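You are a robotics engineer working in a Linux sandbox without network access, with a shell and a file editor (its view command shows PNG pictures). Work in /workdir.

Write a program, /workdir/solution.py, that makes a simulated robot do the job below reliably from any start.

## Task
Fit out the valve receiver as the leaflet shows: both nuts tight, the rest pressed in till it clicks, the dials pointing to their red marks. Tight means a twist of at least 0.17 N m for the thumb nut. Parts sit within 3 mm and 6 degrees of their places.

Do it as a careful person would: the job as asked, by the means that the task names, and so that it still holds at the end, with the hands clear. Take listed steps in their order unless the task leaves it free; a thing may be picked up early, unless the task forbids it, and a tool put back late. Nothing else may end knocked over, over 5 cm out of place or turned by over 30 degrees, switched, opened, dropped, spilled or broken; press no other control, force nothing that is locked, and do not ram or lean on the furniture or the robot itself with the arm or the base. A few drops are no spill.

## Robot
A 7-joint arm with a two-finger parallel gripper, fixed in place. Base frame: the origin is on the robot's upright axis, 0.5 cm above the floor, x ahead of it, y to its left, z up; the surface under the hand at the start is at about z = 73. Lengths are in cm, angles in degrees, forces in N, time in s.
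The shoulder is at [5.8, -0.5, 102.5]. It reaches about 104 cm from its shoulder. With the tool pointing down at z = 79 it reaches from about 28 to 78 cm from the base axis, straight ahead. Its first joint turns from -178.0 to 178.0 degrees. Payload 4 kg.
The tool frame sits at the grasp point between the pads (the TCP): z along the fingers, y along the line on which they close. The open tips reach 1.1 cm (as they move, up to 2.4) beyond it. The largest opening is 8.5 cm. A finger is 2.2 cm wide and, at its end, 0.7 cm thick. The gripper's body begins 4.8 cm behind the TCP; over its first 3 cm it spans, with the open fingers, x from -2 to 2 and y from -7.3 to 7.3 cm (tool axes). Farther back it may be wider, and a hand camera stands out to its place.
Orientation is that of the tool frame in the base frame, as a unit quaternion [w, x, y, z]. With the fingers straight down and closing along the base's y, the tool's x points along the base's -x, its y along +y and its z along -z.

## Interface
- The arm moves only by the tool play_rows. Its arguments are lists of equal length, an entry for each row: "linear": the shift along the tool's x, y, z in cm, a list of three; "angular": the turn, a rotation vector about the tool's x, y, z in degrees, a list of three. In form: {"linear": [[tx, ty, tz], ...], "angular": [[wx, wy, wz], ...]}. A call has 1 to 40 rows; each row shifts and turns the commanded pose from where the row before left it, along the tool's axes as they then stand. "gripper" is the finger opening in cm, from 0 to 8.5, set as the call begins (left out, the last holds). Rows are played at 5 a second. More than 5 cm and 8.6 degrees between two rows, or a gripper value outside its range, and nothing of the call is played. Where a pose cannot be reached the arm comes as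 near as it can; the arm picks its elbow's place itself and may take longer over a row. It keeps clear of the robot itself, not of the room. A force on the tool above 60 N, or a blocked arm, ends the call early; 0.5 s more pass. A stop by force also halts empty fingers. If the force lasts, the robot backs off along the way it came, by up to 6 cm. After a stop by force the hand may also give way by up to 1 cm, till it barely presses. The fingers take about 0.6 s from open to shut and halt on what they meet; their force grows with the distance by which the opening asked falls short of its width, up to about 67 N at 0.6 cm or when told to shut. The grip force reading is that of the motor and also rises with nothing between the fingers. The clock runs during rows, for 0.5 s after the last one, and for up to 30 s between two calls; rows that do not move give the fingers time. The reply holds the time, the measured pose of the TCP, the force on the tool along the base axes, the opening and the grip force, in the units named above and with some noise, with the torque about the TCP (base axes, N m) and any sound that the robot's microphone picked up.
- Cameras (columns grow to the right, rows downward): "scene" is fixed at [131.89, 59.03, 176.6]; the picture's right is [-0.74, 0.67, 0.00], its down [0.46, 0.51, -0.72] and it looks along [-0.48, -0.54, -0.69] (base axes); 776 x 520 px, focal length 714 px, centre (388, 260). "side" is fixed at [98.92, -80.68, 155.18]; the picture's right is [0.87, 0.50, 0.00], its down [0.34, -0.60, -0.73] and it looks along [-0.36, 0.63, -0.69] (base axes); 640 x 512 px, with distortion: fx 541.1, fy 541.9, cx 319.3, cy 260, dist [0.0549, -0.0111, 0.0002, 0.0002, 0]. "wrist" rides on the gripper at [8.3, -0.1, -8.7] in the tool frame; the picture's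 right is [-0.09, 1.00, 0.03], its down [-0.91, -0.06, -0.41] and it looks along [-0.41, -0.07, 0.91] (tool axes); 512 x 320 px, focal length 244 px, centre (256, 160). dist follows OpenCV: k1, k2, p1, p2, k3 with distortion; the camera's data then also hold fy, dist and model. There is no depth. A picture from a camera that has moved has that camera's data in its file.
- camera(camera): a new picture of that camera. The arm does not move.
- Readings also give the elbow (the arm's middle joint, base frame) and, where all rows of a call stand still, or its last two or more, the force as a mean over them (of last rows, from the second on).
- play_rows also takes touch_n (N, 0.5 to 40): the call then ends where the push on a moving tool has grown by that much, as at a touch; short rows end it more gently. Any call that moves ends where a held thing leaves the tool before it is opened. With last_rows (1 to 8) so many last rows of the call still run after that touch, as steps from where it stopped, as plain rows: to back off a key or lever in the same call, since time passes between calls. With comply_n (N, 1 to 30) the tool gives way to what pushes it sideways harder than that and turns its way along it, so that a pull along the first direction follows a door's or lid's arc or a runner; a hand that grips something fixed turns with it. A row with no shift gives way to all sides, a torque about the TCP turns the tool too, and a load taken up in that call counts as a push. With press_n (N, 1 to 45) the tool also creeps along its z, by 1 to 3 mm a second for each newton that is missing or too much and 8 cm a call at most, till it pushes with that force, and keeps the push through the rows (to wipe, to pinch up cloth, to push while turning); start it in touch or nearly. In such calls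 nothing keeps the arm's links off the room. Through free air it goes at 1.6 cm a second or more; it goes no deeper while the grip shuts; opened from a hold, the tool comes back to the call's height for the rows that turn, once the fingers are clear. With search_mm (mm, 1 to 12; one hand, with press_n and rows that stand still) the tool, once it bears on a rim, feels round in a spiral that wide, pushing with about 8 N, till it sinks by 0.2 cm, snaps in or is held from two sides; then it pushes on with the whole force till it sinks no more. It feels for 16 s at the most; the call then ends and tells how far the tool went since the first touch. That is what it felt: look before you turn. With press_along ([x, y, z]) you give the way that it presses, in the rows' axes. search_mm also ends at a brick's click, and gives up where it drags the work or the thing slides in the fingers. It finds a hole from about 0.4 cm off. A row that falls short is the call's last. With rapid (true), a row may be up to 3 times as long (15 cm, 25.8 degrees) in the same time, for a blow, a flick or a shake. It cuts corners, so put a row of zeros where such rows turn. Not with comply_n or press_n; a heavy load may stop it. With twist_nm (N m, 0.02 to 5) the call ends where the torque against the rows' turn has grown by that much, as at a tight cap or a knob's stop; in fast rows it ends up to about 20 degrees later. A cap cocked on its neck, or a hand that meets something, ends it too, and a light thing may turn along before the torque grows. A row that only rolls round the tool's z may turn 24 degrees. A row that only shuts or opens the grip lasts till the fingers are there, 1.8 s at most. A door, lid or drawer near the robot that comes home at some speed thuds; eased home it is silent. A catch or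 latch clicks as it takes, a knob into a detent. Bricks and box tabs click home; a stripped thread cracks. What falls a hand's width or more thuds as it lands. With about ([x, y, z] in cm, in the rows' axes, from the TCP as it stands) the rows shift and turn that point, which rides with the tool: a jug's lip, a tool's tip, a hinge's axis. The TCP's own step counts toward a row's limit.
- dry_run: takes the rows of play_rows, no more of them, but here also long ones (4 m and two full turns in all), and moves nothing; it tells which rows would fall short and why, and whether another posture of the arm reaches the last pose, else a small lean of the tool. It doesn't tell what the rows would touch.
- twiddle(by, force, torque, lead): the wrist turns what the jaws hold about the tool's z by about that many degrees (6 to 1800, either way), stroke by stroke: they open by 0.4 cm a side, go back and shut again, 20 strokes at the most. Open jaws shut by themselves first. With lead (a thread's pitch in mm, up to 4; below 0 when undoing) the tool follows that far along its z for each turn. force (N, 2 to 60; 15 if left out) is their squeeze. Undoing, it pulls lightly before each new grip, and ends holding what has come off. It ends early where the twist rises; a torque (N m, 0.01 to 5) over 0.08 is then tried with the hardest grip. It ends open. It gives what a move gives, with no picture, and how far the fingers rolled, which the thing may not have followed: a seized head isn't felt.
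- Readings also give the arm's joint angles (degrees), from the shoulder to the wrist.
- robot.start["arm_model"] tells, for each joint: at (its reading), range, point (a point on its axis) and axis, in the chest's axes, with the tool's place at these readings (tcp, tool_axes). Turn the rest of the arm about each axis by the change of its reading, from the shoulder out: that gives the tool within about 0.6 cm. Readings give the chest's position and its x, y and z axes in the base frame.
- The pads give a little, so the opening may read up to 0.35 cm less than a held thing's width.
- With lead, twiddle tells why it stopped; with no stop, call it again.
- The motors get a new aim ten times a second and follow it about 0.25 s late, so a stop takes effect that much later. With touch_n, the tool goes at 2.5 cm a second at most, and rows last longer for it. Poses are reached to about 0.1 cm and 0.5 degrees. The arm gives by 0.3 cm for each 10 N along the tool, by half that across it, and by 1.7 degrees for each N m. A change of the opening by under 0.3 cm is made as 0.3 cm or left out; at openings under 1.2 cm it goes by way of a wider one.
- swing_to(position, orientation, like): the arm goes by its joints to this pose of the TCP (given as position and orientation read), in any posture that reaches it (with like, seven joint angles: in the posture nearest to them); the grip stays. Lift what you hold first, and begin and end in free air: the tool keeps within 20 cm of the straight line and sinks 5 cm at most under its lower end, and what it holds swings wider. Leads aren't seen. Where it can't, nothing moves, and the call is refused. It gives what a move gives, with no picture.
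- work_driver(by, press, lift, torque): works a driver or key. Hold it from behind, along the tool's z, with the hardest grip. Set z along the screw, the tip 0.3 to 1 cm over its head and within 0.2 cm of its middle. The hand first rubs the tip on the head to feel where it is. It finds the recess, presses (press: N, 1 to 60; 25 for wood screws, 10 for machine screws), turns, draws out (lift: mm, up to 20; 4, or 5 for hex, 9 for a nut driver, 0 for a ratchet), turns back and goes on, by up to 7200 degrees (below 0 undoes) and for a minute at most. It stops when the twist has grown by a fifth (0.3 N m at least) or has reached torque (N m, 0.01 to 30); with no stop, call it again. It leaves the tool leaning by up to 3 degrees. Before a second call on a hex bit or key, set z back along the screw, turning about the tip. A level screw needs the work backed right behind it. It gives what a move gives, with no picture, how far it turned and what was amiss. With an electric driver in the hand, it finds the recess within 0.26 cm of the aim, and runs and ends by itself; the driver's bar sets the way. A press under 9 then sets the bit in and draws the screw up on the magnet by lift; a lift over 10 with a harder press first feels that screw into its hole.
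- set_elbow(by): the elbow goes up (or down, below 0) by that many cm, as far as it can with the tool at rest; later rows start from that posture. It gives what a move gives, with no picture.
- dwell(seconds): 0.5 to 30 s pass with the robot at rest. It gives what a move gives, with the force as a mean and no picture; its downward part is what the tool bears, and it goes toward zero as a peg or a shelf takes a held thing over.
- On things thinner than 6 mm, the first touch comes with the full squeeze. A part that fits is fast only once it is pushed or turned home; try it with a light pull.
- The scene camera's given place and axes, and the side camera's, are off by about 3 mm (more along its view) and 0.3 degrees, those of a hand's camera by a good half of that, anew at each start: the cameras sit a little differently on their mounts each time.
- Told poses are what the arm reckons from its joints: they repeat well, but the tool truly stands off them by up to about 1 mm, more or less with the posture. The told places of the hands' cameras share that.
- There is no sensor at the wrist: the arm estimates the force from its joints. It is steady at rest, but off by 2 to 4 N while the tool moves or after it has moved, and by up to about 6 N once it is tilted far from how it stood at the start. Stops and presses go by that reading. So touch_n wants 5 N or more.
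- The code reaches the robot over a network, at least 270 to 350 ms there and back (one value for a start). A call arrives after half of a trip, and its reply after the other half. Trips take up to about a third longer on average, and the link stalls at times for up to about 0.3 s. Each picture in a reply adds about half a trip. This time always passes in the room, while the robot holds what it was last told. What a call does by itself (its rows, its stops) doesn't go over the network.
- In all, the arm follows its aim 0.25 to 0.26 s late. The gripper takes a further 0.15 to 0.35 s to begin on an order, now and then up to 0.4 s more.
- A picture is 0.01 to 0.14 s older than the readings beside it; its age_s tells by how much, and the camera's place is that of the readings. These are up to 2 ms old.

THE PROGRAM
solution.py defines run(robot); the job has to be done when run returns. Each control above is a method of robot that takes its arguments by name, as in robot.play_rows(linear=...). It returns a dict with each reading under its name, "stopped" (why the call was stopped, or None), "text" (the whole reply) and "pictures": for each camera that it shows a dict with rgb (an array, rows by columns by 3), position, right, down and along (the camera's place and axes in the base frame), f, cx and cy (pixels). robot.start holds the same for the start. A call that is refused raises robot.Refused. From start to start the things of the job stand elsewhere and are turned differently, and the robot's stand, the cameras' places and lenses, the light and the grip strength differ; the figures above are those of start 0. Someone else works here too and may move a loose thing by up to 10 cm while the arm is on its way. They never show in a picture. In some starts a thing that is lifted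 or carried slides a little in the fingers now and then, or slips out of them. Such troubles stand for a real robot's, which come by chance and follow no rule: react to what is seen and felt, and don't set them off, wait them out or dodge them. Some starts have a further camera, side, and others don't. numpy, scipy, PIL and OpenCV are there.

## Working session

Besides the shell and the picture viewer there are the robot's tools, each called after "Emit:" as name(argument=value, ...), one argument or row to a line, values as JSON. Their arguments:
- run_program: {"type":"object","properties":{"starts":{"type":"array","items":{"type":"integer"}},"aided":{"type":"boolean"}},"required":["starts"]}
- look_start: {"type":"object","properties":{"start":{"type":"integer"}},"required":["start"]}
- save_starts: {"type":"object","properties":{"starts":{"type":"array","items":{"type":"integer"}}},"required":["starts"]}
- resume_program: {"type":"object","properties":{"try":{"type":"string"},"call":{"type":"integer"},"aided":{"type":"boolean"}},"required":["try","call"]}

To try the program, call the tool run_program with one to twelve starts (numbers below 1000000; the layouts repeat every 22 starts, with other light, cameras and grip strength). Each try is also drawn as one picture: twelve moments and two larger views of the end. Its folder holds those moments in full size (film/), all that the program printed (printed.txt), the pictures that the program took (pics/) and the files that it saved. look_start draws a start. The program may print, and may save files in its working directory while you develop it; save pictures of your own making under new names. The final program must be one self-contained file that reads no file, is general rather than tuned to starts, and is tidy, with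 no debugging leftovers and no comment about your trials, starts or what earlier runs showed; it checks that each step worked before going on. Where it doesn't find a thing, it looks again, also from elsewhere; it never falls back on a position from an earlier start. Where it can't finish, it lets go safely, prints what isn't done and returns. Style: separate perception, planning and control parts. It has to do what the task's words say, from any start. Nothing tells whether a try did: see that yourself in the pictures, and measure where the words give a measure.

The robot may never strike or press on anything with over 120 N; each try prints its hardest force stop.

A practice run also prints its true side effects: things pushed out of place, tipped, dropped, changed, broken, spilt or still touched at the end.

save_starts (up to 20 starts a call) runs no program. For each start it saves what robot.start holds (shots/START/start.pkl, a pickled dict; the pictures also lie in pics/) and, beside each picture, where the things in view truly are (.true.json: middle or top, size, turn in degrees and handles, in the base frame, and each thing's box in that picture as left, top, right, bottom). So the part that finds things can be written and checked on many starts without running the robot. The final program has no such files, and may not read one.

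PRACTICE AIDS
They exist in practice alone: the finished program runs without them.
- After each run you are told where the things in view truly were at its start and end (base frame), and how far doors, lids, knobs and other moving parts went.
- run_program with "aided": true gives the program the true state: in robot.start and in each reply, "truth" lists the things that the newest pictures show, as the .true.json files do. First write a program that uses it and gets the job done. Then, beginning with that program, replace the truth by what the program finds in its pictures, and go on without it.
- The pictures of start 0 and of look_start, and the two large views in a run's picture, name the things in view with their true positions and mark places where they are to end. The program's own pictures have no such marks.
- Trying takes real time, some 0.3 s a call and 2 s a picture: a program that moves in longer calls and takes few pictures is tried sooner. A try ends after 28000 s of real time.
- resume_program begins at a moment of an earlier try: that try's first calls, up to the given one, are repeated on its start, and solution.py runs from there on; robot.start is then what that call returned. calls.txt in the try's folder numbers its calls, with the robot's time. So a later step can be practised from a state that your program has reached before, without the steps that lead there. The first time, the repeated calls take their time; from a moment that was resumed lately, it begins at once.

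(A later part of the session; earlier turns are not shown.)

```bash
cd /workdir; cat src/90_dbg.py dev/ed.py dev/why.py dev/stuck.py dev/lib.py; grep -n "^def \|^class \|    def " src/30_vision.py src/10_geometry.py
```

```text
import os, time, pickle, builtins
np.set_printoptions(precision=2, suppress=True, linewidth=220, legacy='1.25')
_DBG = dict(file=None, truth=None, calls=0, time=0.0, n=0)


def log(*a):
    if _DBG['file']:
        builtins.print(*a, file=_DBG['file'], flush=True)


CAP, WALL_CAP, ONLY, FORCE_PUSH = 4200, 7200, (), ()


class Capped(BaseException):
    pass


class Spy:
    KNOWN = ('text', 'time', 'position', 'orientation', 'contact_force', 'torque', 'grip_width', 'grasp_force', 'joint angles', 'elbow',
             'chest position', 'chest axes', 'truth', 'pictures', "joints allow a turn about the tool's z of", 'mean force')

    def __init__(self, robot):
        self._r, self.start, self.Refused = robot, robot.start, robot.Refused
        _DBG['file'] = open('log.txt', 'w')
        _DBG['t0'] = time.time()

    def __getattr__(self, name):
        def call(**k):
            if _DBG['time'] > CAP or time.time() - _DBG['t0'] > WALL_CAP:
                raise Capped
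            short = {a: (np.round(b, 2).tolist() if not isinstance(b, (str, bool)) else b) for a, b in k.items() if a not in ('linear', 'angular', 'position', 'orientation', 'like', 'press_along', 'about')}
            if 'linear' in k:
                short = dict(n=len(k['linear']), d=np.sum(k['linear'], 0).round(2).tolist(), **short)
            try:
                r = getattr(self._r, name)(**k)
            except self.Refused as e:
                log('   .', name, 'REFUSED', e)
                raise
            finally:
                _DBG['calls'] += 1
            if r.get('truth'):
                _DBG['truth'] = r['truth']
            if name != 'camera' and 'position' in r:
                _DBG['time'] = r['time']
                ex = {a: (b.split(';')[0] if isinstance(b, str) else b) for a, b in r.items() if a not in self.KNOWN and b is not None and not a.startswith('stopped in')}
                if 'like' in k and np.abs(np.array(k['like']) - r['joint angles']).max() > 8:
                    ex['WANTED'] = np.round(k['like'])
                log('   .', _DBG['calls'], r['time'], name[:5], short, 'p', r['position'], 'F', r.get('mean force', r['contact_force']), 'T', r['torque'], 'g', r['grip_width'], r['grasp_force'],
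                    'q', np.round(r['joint angles']).astype(int).tolist(), ex or '')
            return r
        return call


def truth_of(part):
    key = {'orange coil': 'orange', 'green coil': 'green', 'pilot light': 'pilot', 'thumb nut': 'nut'}.get(part.kind.name, part.kind.name)
    ts = [t for t in _DBG['truth'] or [] if key in t['name']]
    if not ts or part.pose is None:
        return ''
    t = min(ts, key=lambda t: norm(t['centre'] - part.middle))
    return f"true-est {np.array(t['centre']) - part.middle} tilt {t['tilt']}/{angle_between(part.pose.axis, Z):.0f} yaw {t['yaw']}/{heading(part.pose.R[:, 0]):.0f}"


def overlay(view, items, centre=None, half=None, out=400):
    if centre is not None:
        u = view.project(np.array(centre)); k = out / 2 / (half * view.focal / norm(centre - view.camera.t)); off = out / 2 - k * u; size = (out, out)
    else:
        k, off, size = 1, np.zeros(2), tuple(map(int, view.size))
    im = cv2.warpAffine(view.rgb[..., ::-1].copy(), np.array([[k, 0, off[0]], [0, k, off[1]]], float), size, flags=cv2.INTER_CUBIC)
    for n, (sh, po) in enumerate(items):
        t = Tracing(sh, po, view, items[:1] if n else ())
        for a, b in zip(view.project(po(t.points - t.spans * .2)) * k + off, view.project(po(t.points + t.spans * .2)) * k + off):
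            if max(abs(a).max(), abs(b).max()) < 5000:
                cv2.line(im, tuple((a * 16).astype(int)), tuple((b * 16).astype(int)), (0, 255, 0) if n else (255, 0, 255), 1, cv2.LINE_AA, 4)
    return im


def plain(view):
    return dict(rgb=view.rgb, f=view.focal, centre=view.centre, camera=(view.camera.R, view.camera.t), opening=view.opening,
                tool=(view.tool.R, view.tool.t) if hasattr(view, 'tool') else None)


def state(fitter):
    B = fitter.bench
    return dict(scale=B.scale, table=B.table, cloth=B.cloth, table_outline=B.table_outline, seats=[p.seated for p in B.parts],
                poses=[p and (p.R, p.t) for p in [B.board, B.cabinet, B.leaflet] + [p.pose for p in B.parts]],
                mount=[(m.R, m.t) for m in (fitter.hand.mount.told, fitter.hand.mount.true)], joints=fitter.hand.joints, shoulder=fitter.hand.arm.shoulder)


def report(fitter, tag, views, part=None):
    if not _DBG['file']:
        return
    B = fitter.bench
    _DBG['n'] += 1
    name = f"d{_DBG['n']:03d}_{tag}" + ('_' + part.kind.name.replace(' ', '') if part else '')
    if part is None:
        for p in B.parts:
            log('  ', p.kind.name, 'q %.2f' % p.quality, truth_of(p))
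        ims = [overlay(v, B.screens()) for v in views]
        ims += [ims[0] * 0] * (-len(ims) % 3)
        im = np.vstack([np.hstack(ims[k:k + 3]) for k in range(0, len(ims), 3)])
    elif part.pose is None:
        log(name, 'not found')
        im = np.hstack([overlay(v, []) for v in views])
    else:
        log(name, 'q %.2f' % quality(part.shape, part.pose, views, B.screens(part, part.middle)), truth_of(part))
        im = np.hstack([overlay(v, [(part.shape, part.pose), (B.cabinet_shape, B.cabinet), (B.holder_shape, B.board)], part.middle, part.shape.radius + 2.5) for v in views])
    cv2.imwrite(name + '.jpg', im)
    with open('views.pkl', 'ab') as f:
        pickle.dump(dict(name=name, part=part and B.parts.index(part), state=state(fitter), truth=_DBG['truth'],
                         views=[{**plain(v), 'rgb': cv2.imencode('.jpg', v.rgb, [cv2.IMWRITE_JPEG_QUALITY, 96, cv2.IMWRITE_JPEG_SAMPLING_FACTOR, cv2.IMWRITE_JPEG_SAMPLING_FACTOR_444])[1]} for v in views]), f)


def mark(fitter, part, attempt):
    log(f"== {part.kind.name} attempt {attempt} call {_DBG['calls']} t {_DBG['time']:.0f} cpu {time.process_time():.0f} wall {time.time() - _DBG['t0']:.0f}")
    with open('states.pkl', 'ab') as f:
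        pickle.dump((_DBG['calls'], state(fitter)), f)
def sub(p,a,b,n=1):
    import glob
    p=glob.glob('/workdir/src/'+str(p)+'*')[0];s=open(p).read();assert a in s,(p,a);open(p,'w').write(s.replace(a,b,n))
def between(p,a,b,new):
    """replace from the start of a up to (not including) b; b None = end of file"""
    import glob
    p=glob.glob('/workdir/src/'+str(p)+'*')[0];s=open(p).read();i=s.index(a);j=len(s) if b is None else s.index(b,i+1);open(p,'w').write(s[:i]+new+s[j:])
from lib import *
from collections import defaultdict
import lib;lib._DBG['file']=sys.stdout
for a in sys.argv[1:]:
    run,s,n=map(int,a.replace(':','_').split('_'))
    B,p,V,r=rec(run,s,n);arm=Arm({'chest position':r['state']['shoulder']-6*X})
    P=Planner(arm,np.array([8.3,0,-8.7]),B,p);G=P.firm;src=P.site(p.pose,G)
    d=B.seat(p).inverse(arm.shoulder)
    print('==',a,p.kind.name,'seat %.0f h%.0f'%(norm(d[:2]),heading(d)),'src dist %.0f'%norm((p.middle-arm.shoulder)[:2]),'up',p.pose.R[2],'on board',B.board.inverse(p.middle).round(1),'cab',B.cabinet.inverse(p.middle).round(1),'relay %.1f'%P.relays[0][0])
    for name,S in(('goal',P.goal),('src',src)):
        g=defaultdict(dict)
        for i in np.flatnonzero(np.isfinite(S.all_costs)):
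            ax=S.pose.R.T@S.tools.R[i][:,2];lean=round(angle_between(ax,-Z));h=round(heading(-ax)/30)*30%360 if lean%180 else 0
            g[lean][h]=min(g[lean].get(h,99),S.all_costs[i]+G.costs[i%len(G.costs)])
        print(name,' | '.join(f'L{k}: '+','.join(f'{h}({c:.1f})' for h,c in sorted(v.items())) for k,v in sorted(g.items())))
    T=P.taking();print('plan','direct' if T.direct else 'relay',T.cost)
from lib import *
import re,glob
num=lambda s:[float(x) for x in re.findall(r'-?\d+\.?\d*(?:e-?\d+)?',s)]
run=int(sys.argv[1]);out=[]
for f in sorted(glob.glob(f'/workdir/runs/{run:03d}_start*/log.txt')):
    s=int(f.split('start')[1].split('/')[0]);info={};cur=None
    for l in open(f):
        if l.startswith('plan'): contact=num(l.split('[')[1].split(']')[0])
        elif l.startswith('poke'):
            last=num(l)
            if cur: cur['last']=last;cur['n']+=1
        elif re.match(r'd\d+_stuck',l): cur=info[int(l[1:4])]=dict(contact=contact,first=last,n=1,ok=False)
        elif l.startswith('CLICK') and cur: cur['ok']=True;cur=None
        elif re.match(r'd\d+_seat|NO CLICK',l): cur=None
    for r in records(run,s):
        n=int(r['name'][1:4])
        if n not in info or (s==37 and n>125): continue
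        I=info[n];B,p,V,r=rec(run,s,n);view=V[0]
        if not B.over_cabinet(p.pose.t): continue
        seat=B.seat(p);old=p.pose
        hp=view.tool.inverse@p.pose;hold=Hold(hp,np.array(I['contact']),view.opening,0,hp)
        q,slid=refit_hold(p,hold,view);B.refit_cabinet([view],seat.t)
        sight=unit((seat.t-view.camera.t)@seat.R);M=turn(Z*heading(sight))
        foot=Z*p.shape.bounds[0];mis=B.misfit(p)
        seen=(mis(foot)-foot-Z*p.depth)@M
        al=lambda h:np.clip(h*sight[2]*norm(sight[:2])/(sight[2]**2+.06),-.5,.5)
        reached=np.array(I['first'][6:9])
        hole=reached[:2]-seen[:2]+[al(seen[2]),0]
        got=np.array(I['last'][6:8]) if I['ok'] else np.full(2,np.nan)
        out.append((got-hole,got-[al(I['first'][5]),0]))
        print(s,n,p.kind.name[:6],'q%.1f'%q,'S'*bool(slid),'tip%.0f'%angle_between(mis.axis,Z),'el%.0f'%I['first'][9],'n',I['n'],'seen',seen,'hole',hole,'got',got if I['ok'] else '-',flush=True)
o=np.array(out);print('new',np.nanmedian(o[:,0],0),np.nanstd(o[:,0],0),'old',np.nanmedian(o[:,1],0),np.nanstd(o[:,1],0))
"""exec the src files into this module"""
import os
os.environ['OMP_NUM_THREADS']='1';os.environ['OPENBLAS_NUM_THREADS']='1'
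import glob,sys,time,pickle
sys.path.insert(0,'/workdir/dev')
for _f in sorted(glob.glob('/workdir/src/*.py')): exec(compile(open(_f).read(),_f,'exec'))
import data as D
from mont import mont
def draw(view,items,k=2,centre=None,half=None,out=None,dots=False):
    """overlay (shape,pose) items; optional crop round a 3D centre"""
    if centre is not None:
        u=view.project(np.array(centre));h=half*view.focal/norm(centre-view.camera.t);k=out/2/h;off=out/2-k*u;size=(out,out)
    else: off=np.array([k/2-.5]*2);size=tuple(int(x*k) for x in view.size)
    im=cv2.warpAffine(view.rgb[...,::-1].copy(),np.array([[k,0,off[0]],[0,k,off[1]]]),size,flags=cv2.INTER_CUBIC)
    for n,(sh,po) in enumerate(items):
        P,S,M,C=sh.outline(po.inverse(view.camera.t));ok=view.shows(po(P))
        for a,b,o in zip(view.project(po(P-S*.25))*k+off,view.project(po(P+S*.25))*k+off,ok):
            if max(abs(a).max(),abs(b).max())<5000:cv2.line(im,tuple((a*16).astype(int)),tuple((b*16).astype(int)),(255,0,255) if o else (0,255,0),1,cv2.LINE_AA,4)
    return im
def tool_of(r):
    q=r['orientation'];return Pose(Rotation.from_quat([q[1],q[2],q[3],q[0]]).as_matrix(),r['position'])
def told_mount(s):
    S=D.start(s);return tool_of(S).inverse@View(S['pictures']['wrist']).camera
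_cache={}
def load(s,run='00[56]'):
    """-> list of (name, View), truth, scale"""
    L=D.log(s,run);W=[l for l in L if l[0]!='scene']
    M=calibrate_mount(told_mount(s),[w[1] for w in W[:8]],8.52)
    T=D.truth(L);cab=D.get(T,'cabinet') or D.get(D.truth(D.log(s)),'cabinet')
    V=[(l[0],View(l[1],M,8.52) if l[0]!='scene' else View(l[1])) for l in L]
    for (n,v),l in zip(V,L):v.truth=l[2];v.name=n
    return [v for n,v in V],T,(cab[0]['size'][0]+cab[0]['size'][1])/46
def param_fit(fn,par,inst,free=None,reaches=(3,2,2,1.5,1.5,1.2,1.2),scale_sd=1e-4,spacing=.25,damp=.15):
    """inst: list of [pose,views,scale]; par dict updated in place"""
    free=free or list(par)
    for reach in reaches:
        n=len(free);H=np.eye(n)/damp**2;g=np.zeros(n);sup=[]
        sh=Shape(fn(par),1,spacing);eps=1e-6
        shs=[Shape(fn({**par,k:par[k]+eps}),1,spacing) for k in free]
        for x in shs:x.hides=lambda p,e:sh._last
        oh=sh.hides
        def hid(p,e): sh._last=oh(p,e);return sh._last
        sh.hides=hid
        back=[]
        for I in inst:
            pose,views,s=I;J=[];r=[];w=[];ll=0
            for v in views:
                eye=pose.inverse(v.camera.t)/s
                P,S,M,C=sh.outline(eye);keep=v.shows(pose(P*s))
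                if keep.sum()<3:continue
                try:dP=np.stack([(x.outline(eye)[0]-P)/eps for x in shs],1)[keep]*s@pose.R.T
                except Exception as e:continue
                t=Tracing.__new__(Tracing);t.view=v;t.points=P[keep]*s;t.spans=S[keep]*s;t.trust=np.where(C[keep],.4,1);t.materials=M[keep]
                m,ra,le,cl=t.match(pose,reach);Q=pose(t.points)-pose.t
                J.append(np.c_[ra,np.radians(np.cross(Q,ra)),dot(ra,Q),dot(dP,ra[:,None])]);r.append(m)
                wd=max(.5*reach,.8);w.append(le*cl/(1+(m/wd)**2)**2/wd**2);ll+=le.sum()
            if not J:continue
            J=np.vstack(J);r=np.concatenate(r);w=np.concatenate(w);A=(J.T*w)@J;b=(J.T*w)@r;sup.append(w.sum()*wd**2/ll)
            A[:7,:7]+=np.diag(np.array([.3,.3,.3,3,3,3,scale_sd])**-2.);Ai=np.linalg.inv(A[:7,:7])
            H+=A[7:,7:]-A[7:,:7]@Ai@A[:7,7:];g+=b[7:]-A[7:,:7]@Ai@b[:7];back.append((I,Ai,A[:7,7:],b[:7]))
        d=np.linalg.solve(H,g)
        for k,x in zip(free,d):par[k]+=x
        for I,Ai,B,b in back:
            x=Ai@(b-B@d);I[0]=Pose(turn(x[3:6])@I[0].R,I[0].t+x[:3]);I[2]*=1+x[6]
    print({k:round(float(par[k]),3) for k in par},'support',np.round(np.mean(sup),3))
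def bench(s):
    d=pickle.load(open(f'/workdir/tmp/bench{s}.pkl','rb'));B=Bench();P=[p and Pose(*p) for p in d['poses']]
    B.board,B.cabinet,B.leaflet=P[:3];B.set_scale(d['scale']);B.cloth=d['cloth'];B.table_outline=d['table_outline']
    for p,q in zip(B.parts,P[3:]):p.pose=q
    B.headroom=0
    return B
def unplain(d):
    v=View.__new__(View);v.rgb=cv2.imdecode(d['rgb'],1);v.focal=d['f'];v.centre=d['centre'];v.camera=Pose(*d['camera']);v.opening=d['opening'];v.size=np.array(v.rgb.shape[1::-1]);v.votes={}
    if d['tool']:v.tool=Pose(*d['tool'])
    return v
def bench_of(d):
    B=Bench();P=[p and Pose(*p) for p in d['poses']]
    B.board,B.cabinet,B.leaflet=P[:3];B.set_scale(d['scale']);B.cloth=d['cloth'];B.table_outline=d['table_outline'];B.headroom=0
    for p,q,s in zip(B.parts,P[3:],d['seats']):p.pose=q;p.seated=bool(s)
    return B
def records(run,s,name='views'):
    out=[]
    with open(f'/workdir/runs/{run:03d}_start{s}/{name}.pkl','rb') as f:
        while True:
            try:out.append(pickle.load(f))
            except EOFError:return out
def rec(run,s,n):
    r=[r for r in records(run,s) if r['name'].startswith(f'd{n:03d}')][0];B=bench_of(r['state'])
    return B,(B.parts[r['part']] if r['part'] is not None else None),[unplain(v) for v in r['views']],r
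def starts_of(run):return sorted(int(d.split('start')[1]) for d in glob.glob(f'/workdir/runs/{run:03d}_start*'))
def sheet(ims,C=6,path='/workdir/tmp/a.png'):
    ims=list(ims);C=min(C,len(ims));ims+=[ims[0]*0]*(-len(ims)%C)
    cv2.imwrite(path,np.vstack([np.hstack(ims[k:k+C]) for k in range(0,len(ims),C)]))
def tag(im,text):
    cv2.putText(im,text,(3,14),0,.45,(0,255,255),1,cv2.LINE_AA);return im
def key_of(kind):return {'orange coil':'orange','green coil':'green','pilot light':'pilot','thumb nut':'nut'}.get(kind.name,kind.name)
src/30_vision.py:8:class Mount:
src/30_vision.py:14:class View:
src/30_vision.py:17:    def __init__(self, picture, mount=None, opening=None):
src/30_vision.py:30:    def from_tool(self):
src/30_vision.py:36:    def project(self, points):
src/30_vision.py:40:    def shows(self, points, border=3):
src/30_vision.py:50:    def shadow(self, clouds):
src/30_vision.py:59:    def finger_mask(self):
src/30_vision.py:63:    def uncovered(self, bodies, within=None):
src/30_vision.py:69:    def tones(self):
src/30_vision.py:76:    def hsv(self):
src/30_vision.py:80:    def table(self):
src/30_vision.py:98:    def edge_votes(self):
src/30_vision.py:110:    def likeness(self, material):
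src/30_vision.py:120:    def vote(self, material):
src/30_vision.py:127:    def cells(self, pixels):
src/30_vision.py:131:    def nearest_edges(self, pixels, normals, reach):
src/30_vision.py:151:class Tracing:
src/30_vision.py:154:    def __init__(self, shape, pose, view, screens=()):
src/30_vision.py:163:    def match(self, pose, reach):
src/30_vision.py:175:    def evidence(self, pose):
src/30_vision.py:183:    def contrast(self, pose):
src/30_vision.py:197:class Fit:
src/30_vision.py:205:def fit_edges(shape, pose, views, doubt, reaches=(5, 4, 3, 2, 1.5, 1.2), screens=(), frame=None):
src/30_vision.py:236:def rough_scores(shape, rotations, middles, views):
src/30_vision.py:253:def fit_roughly(shape, seeds, views, shift, angle, give_up=-1.0):
src/30_vision.py:276:def pin_marks(shape, pose, view):
src/30_vision.py:278:    def covered(clouds):
src/30_vision.py:306:def fit_roll(shape, pose, views):
src/30_vision.py:315:def calibrate_mount(told, pictures, opening):
src/10_geometry.py:25:def norm(v):
src/10_geometry.py:29:def unit(v):
src/10_geometry.py:33:def dot(a, b):
src/10_geometry.py:37:def turn(vector):
src/10_geometry.py:42:def turn_vector(matrix):
src/10_geometry.py:46:def angle_between(a, b):
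src/10_geometry.py:50:def turn_onto(a, b):
src/10_geometry.py:55:def heading(v):
src/10_geometry.py:59:def level(angle):
src/10_geometry.py:64:def wrap(angle, period=360):
src/10_geometry.py:68:def corners(bounds):
src/10_geometry.py:73:def spread_directions(count):
src/10_geometry.py:80:def even_picks(weights, count):
src/10_geometry.py:90:class Pose:
src/10_geometry.py:93:    def __init__(self, R=np.eye(3), t=(0, 0, 0)):
src/10_geometry.py:96:    def __call__(self, points):
src/10_geometry.py:99:    def __matmul__(self, other):
src/10_geometry.py:103:    def inverse(self):
src/10_geometry.py:107:    def axis(self):
src/10_geometry.py:110:    def shifted(self, shift):
src/10_geometry.py:113:    def turned(self, R, about):
src/10_geometry.py:117:class Poses(Pose):
src/10_geometry.py:120:    def __call__(self, points):
src/10_geometry.py:123:    def __getitem__(self, index):
src/10_geometry.py:127:    def of(cls, poses):
src/10_geometry.py:131:class Solid:
src/10_geometry.py:134:    def __init__(self, rings, materials):
src/10_geometry.py:147:    def edges(self):
src/10_geometry.py:156:    def skin(self, spacing):
src/10_geometry.py:169:    def convex_pieces(self):
src/10_geometry.py:180:def box(material, size, foot=(0, 0, 0), R=np.eye(3)):
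src/10_geometry.py:186:def circle(radius, sides):
src/10_geometry.py:191:def lathe(materials, profile, foot=(0, 0, 0), R=np.eye(3), sides=None):
src/10_geometry.py:197:def disc(material, radius, centre, R=np.eye(3), sides=None):
src/10_geometry.py:202:class Shape:
src/10_geometry.py:205:    def __init__(self, solids, scale=1.0, spacing=0.25):
src/10_geometry.py:217:    def skin(self, spacing):
src/10_geometry.py:229:    def cloud(self):
src/10_geometry.py:233:    def patches(self):
src/10_geometry.py:252:    def sketches(self):
src/10_geometry.py:262:    def hulls(self):
src/10_geometry.py:267:    def holds(self, points, margin=0.0):
src/10_geometry.py:272:    def hides(self, points, eye):
src/10_geometry.py:281:    def outline(self, eye):
```

```bash
cd /workdir
grep -c "slipped out" runs/01[08]_*/log.txt runs/021_*/log.txt | grep -v ":0"; for f in runs/018_*/log.txt runs/021_*/log.txt; do grep -B3 "TROUBLE it slipped out" $f | cut -c1-230 | sed "s|^|$(echo $f | cut -d/ -f2) |"; done | head -60
```

```text
runs/010_start0/log.txt:1
runs/010_start14/log.txt:1
runs/010_start2/log.txt:4
runs/010_start29/log.txt:1
runs/018_start17/log.txt:3
runs/018_start19/log.txt:1
runs/021_start24/log.txt:3
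runs/021_start26/log.txt:1
runs/021_start28/log.txt:1
runs/021_start37/log.txt:2
runs/021_start39/log.txt:1
runs/021_start53/log.txt:1
018_start17 d081_lifted_condenser q 0.13 true-est [-0.04 -0.08 -0.07] tilt 90/89 yaw -60.0/120
018_start17 seating 2.4 lean 44.0
018_start17    . 733 1776.8 play_ {'n': 5, 'd': [-9.18, -0.0, -9.2]} p [60.08, -5.82, 88.08] F [-0.9, -1.3, 1.4] T [0.29, -0.01, 0.13] g 0.0 65.0 q [-26, 34, 0, 116, -89, 36, -44] {'stopped': 'stopped in row 3: the held thing left the tool', 
018_start17 TROUBLE it slipped out of the fingers
018_start17 --
018_start17    . swing_to REFUSED it found no way there; nothing moved
018_start17    . 1114 2611.5 swing {} p [64.58, -15.63, 90.3] F [-1.1, 0.1, -2.5] T [-0.2, -0.03, -0.03] g 2.6 81.5 q [3, 56, -2, 58, 43, 84, -36] {'stops so far': 5}
018_start17    . 1115 2617.8 swing {} p [69.74, -22.61, 92.76] F [-1.8, -2.5, -2.8] T [-0.2, 0.06, 0.2] g 0.0 64.9 q [4, 60, -1, 60, 64, 79, 64] {'stopped': 'the held thing left the tool', 'stops so far': 5}
018_start17 TROUBLE it slipped out of the fingers
018_start17 --
018_start17    . 1502 3461.5 swing {} p [70.43, -7.51, 91.05] F [-0.7, -1.2, -2.2] T [-0.13, 0.08, 0.04] g 2.6 81.8 q [12, 60, 0, 49, 44, 85, -12] {'stops so far': 7}
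018_start17    . 1503 3468.1 swing {} p [70.15, -22.74, 95.31] F [-3.8, -2.7, -4.5] T [-0.49, 0.08, 0.54] g 2.6 81.4 q [6, 65, 0, 59, 75, 87, -122] {'stops so far': 7}
018_start17    . 1504 3471.6 play_ {'n': 9, 'd': [-8.68, -0.27, 2.25], 'touch_n': 12} p [70.18, -22.81, 88.49] F [-4.6, -3.5, -1.8] T [-0.03, -0.01, 0.64] g 0.0 63.3 q [6, 71, 0, 58, 76, 85, -128] {'stopped': 'stopped in row 7: the held thing
018_start17 TROUBLE it slipped out of the fingers
018_start19 d034_lifted_condenser q 0.11 true-est [-0.03  0.07 -0.06] tilt 90/90 yaw 179.0/-1
018_start19 seating 2.8 lean 54.0
018_start19    . 408 930.0 play_ {'n': 3, 'd': [-3.56, -0.22, -4.83]} p [52.2, -18.73, 86.0] F [-0.4, 0.9, -0.3] T [0.07, -0.19, -0.08] g 0.0 54.2 q [-1, 40, 0, 100, 47, 54, 57] {'stopped': 'stopped in row 3: the held thing left the tool'}
018_start19 TROUBLE it slipped out of the fingers
021_start24    . 442 955.7 play_ {'n': 2, 'd': [0.0, 0.0, 0.0], 'gripper': 0.0} p [60.5, -36.01, 77.88] F [-4.94, 5.38, 7.03] T [0.13, -0.2, -0.12] g 1.44 52.9 q [-29, 54, 3, 74, 7, 40, -125] 
021_start24 width 1.44 for 3.1 arrived True
021_start24    . 443 958.1 play_ {'n': 7, 'd': [0.0, -0.73, -2.91], 'touch_n': 25} p [60.62, -36.52, 80.28] F [0.7, 0.2, -0.3] T [0.15, 0.1, -0.17] g 0.0 40.8 q [-29, 52, 3, 73, 6, 43, -124] {'stopped': 'stopped in row 7: the held thing left 
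021_start24 TROUBLE it slipped out of the fingers
021_start24 --
021_start24 seating 2.5 lean 45.0
021_start24    . 468 1014.5 play_ {'n': 4, 'd': [-6.25, 0.0, -6.47]} p [61.67, -34.93, 88.9] F [1.1, 0.2, 0.6] T [-0.06, 0.27, -0.34] g 2.72 53.0 q [-15, 73, -2, 23, 42, 102, 68] 
021_start24    . 469 1017.1 swing {} p [61.5, -25.03, 84.65] F [-0.4, 1.3, 1.1] T [-0.07, -0.04, -0.17] g 0.0 42.9 q [-20, 63, 0, 40, 9, 91, 83] {'stopped': 'the held thing left the tool', 'WANTED': array([-22.,  64.,  -1.,  37.,  -1.,  95., 
021_start24 TROUBLE it slipped out of the fingers
021_start24 --
021_start24 d073_lifted_orangecoil q 1.13 true-est [ 0.05 -0.13 -0.1 ] tilt 91/93 yaw -163.0/-163
021_start24 seating 2.8 lean 48.0
021_start24    . 700 1537.8 play_ {'n': 7, 'd': [12.54, 0.02, -12.92]} p [58.76, -25.91, 95.43] F [-1.6, 0.7, -2.2] T [-0.23, 0.11, 0.07] g 0.0 26.8 q [-11, 33, -6, 97, 63, 50, -110] {'stopped': 'stopped in row 7: the held thing left the tool
021_start24 TROUBLE it slipped out of the fingers
021_start26 width 3.71 for 4.0 arrived True
021_start26    . 680 1585.3 play_ {'n': 7, 'd': [0.49, 0.84, -2.84], 'touch_n': 25} p [70.48, 23.21, 81.84] F [1.1, -0.5, 2.1] T [0.19, 0.08, -0.03] g 2.55 1.4 q [29, 60, 2, 53, 18, 64, -24] {'stopped': 'stopped in row 7: the held thing left 
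021_start26    . 681 1586.4 play_ {'n': 1, 'd': [-0.08, -0.03, 0.04], 'touch_n': 25} p [70.36, 23.17, 81.73] F [1.3, -0.6, 2.4] T [0.21, 0.33, -0.09] g 0.0 36.2 q [29, 60, 2, 53, 18, 64, -24] {'stops so far': 6}
021_start26 TROUBLE it slipped out of the fingers
021_start28    . 795 1721.3 play_ {'n': 3, 'd': [4.4, -0.1, -4.07]} p [65.97, 13.09, 85.52] F [0.3, -1.4, -1.3] T [0.31, 0.2, -0.21] g 3.88 44.6 q [-5, 77, -1, 23, -37, 108, 122] 
021_start28    . 796 1727.2 swing {} p [68.46, 44.82, 100.79] F [1.8, -0.4, -0.2] T [0.0, -0.07, 0.23] g 1.04 3.3 q [13, 56, -2, 69, -88, 63, 49] {'stopped': 'the held thing left the tool', 'heard': 'thud'}
021_start28    . 797 1728.4 swing {} p [68.37, 45.2, 100.94] F [1.6, -1.3, -0.4] T [0.16, -0.03, -0.01] g 0.0 36.3 q [14, 55, -3, 71, -90, 61, 49] {'heard': 'thud, thud'}
021_start28 TROUBLE it slipped out of the fingers
021_start37 seating 2.9 lean 54.0
021_start37    . 410 890.9 play_ {'n': 7, 'd': [10.74, -0.61, -14.43]} p [79.35, 20.14, 97.82] F [0.2, 0.8, 0.1] T [-0.07, 0.01, 0.14] g 2.59 34.6 q [2, 59, -1, 34, -34, 75, 71] 
021_start37    . 411 892.7 swing {} p [74.93, 23.44, 93.61] F [-0.7, 4.0, -0.7] T [-0.34, -0.1, 0.19] g 0.0 27.6 q [9, 60, 2, 35, -27, 79, 71] {'stopped': 'the held thing left the tool', 'heard': 'thud', 'WANTED': array([27., 63., -0., 34.,  
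021_start37 TROUBLE it slipped out of the fingers
021_start37 --
021_start37 seating 0.1 lean 1.0
021_start37    . 579 1292.2 play_ {'n': 3, 'd': [0.01, 0.03, -6.0]} p [37.27, 61.16, 86.2] F [-1.2, 0.7, -2.1] T [0.01, -0.17, 0.1] g 2.55 34.8 q [63, 63, -1, 35, 1, 82, -3] 
021_start37    . 580 1295.3 swing {} p [44.31, 54.69, 87.05] F [1.7, 0.3, -0.2] T [-0.07, 0.26, 0.12] g 0.0 25.0 q [55, 59, 0, 43, 0, 78, -30] {'stopped': 'the held thing left the tool', 'WANTED': array([  25.,   43.,    0.,   71.,    0.,   6
021_start37 TROUBLE it slipped out of the fingers
021_start39    . 403 854.3 play_ {'n': 2, 'd': [0.0, 0.0, 0.0], 'gripper': 0.0} p [57.04, -40.82, 78.82] F [-6.19, 7.26, 5.53] T [-0.36, -0.45, -0.09] g 1.2 72.2 q [-32, 54, 4, 72, 8, 44, -136] 
021_start39 width 1.2 for 3.0 arrived True
021_start39    . 404 856.0 play_ {'n': 7, 'd': [0.01, -0.72, -2.91], 'touch_n': 25} p [57.22, -40.61, 79.98] F [-1.2, 1.2, 0.0] T [-0.35, -0.32, 0.12] g 0.0 58.6 q [-33, 54, 3, 70, 8, 47, -134] {'stopped': 'stopped in row 5: the force on the 
021_start39 TROUBLE it slipped out of the fingers
021_start53    . 789 1781.8 swing {} p [77.91, -0.24, 87.82] F [0.7, -0.1, -2.5] T [0.17, -0.14, 0.14] g 4.07 88.0 q [-7, 44, -2, 95, 65, -13, -12] 
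021_start53    . 790 1784.6 swing {} p [79.21, 11.8, 87.53] F [0.7, 1.7, -2.6] T [0.05, -0.22, -0.22] g 4.07 87.6 q [15, 48, 0, 82, 53, 20, 9] 
021_start53    . 791 1787.3 swing {} p [73.99, 21.72, 87.79] F [-0.1, 3.5, -1.2] T [-0.13, -0.08, -0.03] g 0.0 47.2 q [22, 50, -8, 70, 38, 44, 32] {'stopped': 'the held thing left the tool', 'WANTED': array([59., 54.,  0., 55., 27., 88., 55.]
021_start53 TROUBLE it slipped out of the fingers
```

```bash
cd /workdir; cat dev/carry.py; cat dev/swings.py | head -30; sed -n 195,235p src/30_vision.py
```

```text
from lib import *
import re
num=lambda s:[float(x) for x in re.findall(r'-?\d+\.?\d*(?:e-?\d+)?',s)]
run=int(sys.argv[1]);rows=[]
for s in starts_of(run):
    B,p,V,r=rec(run,s,5);arm=Arm({'chest position':r['state']['shoulder']-6*X})
    o=B.board.inverse(B.table_outline);sides=ConvexHull(B.table_outline[:,:2]).equations
    held=False;q=None;t=0;mine=[]
    for l in open(f'/workdir/runs/{run:03d}_start{s}/log.txt'):
        if '_lifted' in l: held=True
        if l.startswith('=='): held=False;part=l[3:12]
        if ' q [' in l:
            q1=np.array(num(l.split(' q [')[1].split(']')[0]));t1=num(l)[1]
            if held and 'swing' in l:
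                path=arm.chain(np.linspace(q,q1,21))[2].t
                edge=-(path[:,:2]@sides[:,:2].T+sides[:,2]).max(1)
                row=(path[:,2].max()-B.table,edge.min(),min(edge[0],edge[-1]),norm(path-np.linspace(path[0],path[-1],21)).max(),t1-t,max(path[0,2],path[-1,2])-B.table);rows.append(row);mine.append(row)
                if 'left the tool' in l: print('  slip',s,part,'h %.0f edge %.0f'%(path[-1,2]-B.table,edge[-1]),'after %.1f s'%(t1-t))
            q,t=q1,t1
    print(s,'table',o.min(0)[:2].round(),o.max(0)[:2].round(),'edge<10:',sum(r[1]<10 for r in mine),'of',len(mine))
rows=np.array(rows);print('max h, edge, edge at ends, bulge, dur, h at ends\n',np.percentile(rows,[10,25,50,75,90],axis=0))
import re,sys;sys.path.insert(0,'dev')
from lib import *
A=Arm({'chest position':[0,0,102.5]});rows=[]
for f in sorted(glob.glob(f'runs/{sys.argv[1]}_start*/log.txt')):
    q=None;held=False
    for l in open(f):
        if l.startswith('SWING REF'):
            a,b,_=[np.array(x.split(),float) for x in re.findall(r'\[([^]]*)\]',l)];rows.append((0,a,b,held))
        m=re.search(r' g ([\d.]+) ([-\d.]+) q \[([^]]*)\]',l)
        if m:
            n=np.array(m[3].split(','),float)
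            if ' swing ' in l: rows.append((1,q,n,held))
            q=n;held=float(m[2])>10
ok=np.array([r[0] for r in rows]);held=np.array([r[3] for r in rows])
print('free',ok[~held].sum(),(~held).sum(),'held',ok[held].sum(),held.sum())
out=[]
for o,a,b,h in rows:
    if h or not o:
        T=A.chain(np.linspace(a,b,21))[2];up=T[0].R[2];tilt=angle_between(T.R[:,2],up)
        out.append((round(tilt.max()-tilt[-1]),round(tilt.max()),round(tilt[-1]),o,int(h)))

F=[];Y=[]
for o,a,b,h in rows:
    if h:
        T=A.chain(np.linspace(a,b,21))[2];ln=angle_between(T.axis,-Z);up=T.R[:,2]
        tot=norm(turn_vector(T[0].R.T@T[-1].R));path=sum(norm(turn_vector(T[k].R.T@T[k+1].R)) for k in range(20))
        sl=[T[0].R@turn(turn_vector(T[0].R.T@T[-1].R)*k/20) for k in range(21)]
        dev=max(norm(turn_vector(sl[k].T@T[k].R)) for k in range(21));tdev=max(angle_between(sl[k][2],up[k]) for k in range(21))
        F.append(dict(z0=T.t[0,2],z1=T.t[-1,2],zmin=T.t[:,2].min(),sink=T.t[[0,-1],2].min()-T.t[:,2].min(),lean=ln.max(),leanover=ln.max()-ln[[0,-1]].max(),tot=tot,path=path,dev=dev,tdev=tdev,dq=np.abs(a-b).max(),dq5=abs(a-b)[4],dq7=abs(a-b)[6],q6=-abs(b[5]),q5=abs(b[4]),q4=b[3],dist=norm(T.t[0]-T.t[-1]),off=norm(T.t-np.linspace(T.t[0],T.t[-1],21)).max()));Y.append(o)
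Y=np.array(Y)

@dataclass
class Fit:
    """A fitted pose, the share of edges that the pictures bear out, and what stays uncertain."""
    pose: Pose
    support: float
    doubt: np.ndarray
    growth: float


def fit_edges(shape, pose, views, doubt, reaches=(5, 4, 3, 2, 1.5, 1.2), screens=(), frame=None):
    """Moves a shape until its edges lie on those in the views.

    doubt is how far the given pose may be off: shifts along and turns about the axes of frame
    (the shape's own if left out) and, if given, its relative size. reaches are search widths in pixels.
    """
    frame = frame or Pose(pose.R, pose(shape.middle))
    prior = np.diag(np.r_[doubt, 1e-5][:7] ** -2.0)
    moved, information, support = np.zeros(7), prior, 0.0
    for reach in reaches:
        tracings = [t for t in (Tracing(shape, pose, view, screens) for view in views) if len(t.points)]
        if not tracings:
            break
        grown = Pose(pose.R * (1 + moved[6]), pose.t)
        misses, rates, lengths, clarity = map(np.concatenate, zip(*(t.match(grown, reach) for t in tracings)))
        points = grown(np.vstack([t.points for t in tracings]))
        slopes = np.c_[rates @ frame.R, np.radians(np.cross(points - frame.t, rates) @ frame.R),
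                       dot(rates, points - pose.t)]
        step = np.zeros(7)
        for width in np.geomspace(1.5 * reach, max(0.4 * reach, 0.8), 5):
            agreement = clarity / (1 + ((misses - slopes @ step) / width) ** 2) ** 2
            weighted = slopes.T * (lengths * agreement / width ** 2)
            information = weighted @ slopes + prior
            step = np.linalg.solve(information, weighted @ misses - prior @ moved)
        moved += step
        pose = pose.turned(turn(frame.R @ step[3:6]), frame.t).shifted(frame.R @ step[:3])
        frame = frame.shifted(frame.R @ step[:3])
        support = lengths @ agreement / (lengths.sum() + 10)
    return Fit(pose, support, np.sqrt(np.diag(np.linalg.inv(information)))[:6], 1 + moved[6])
```

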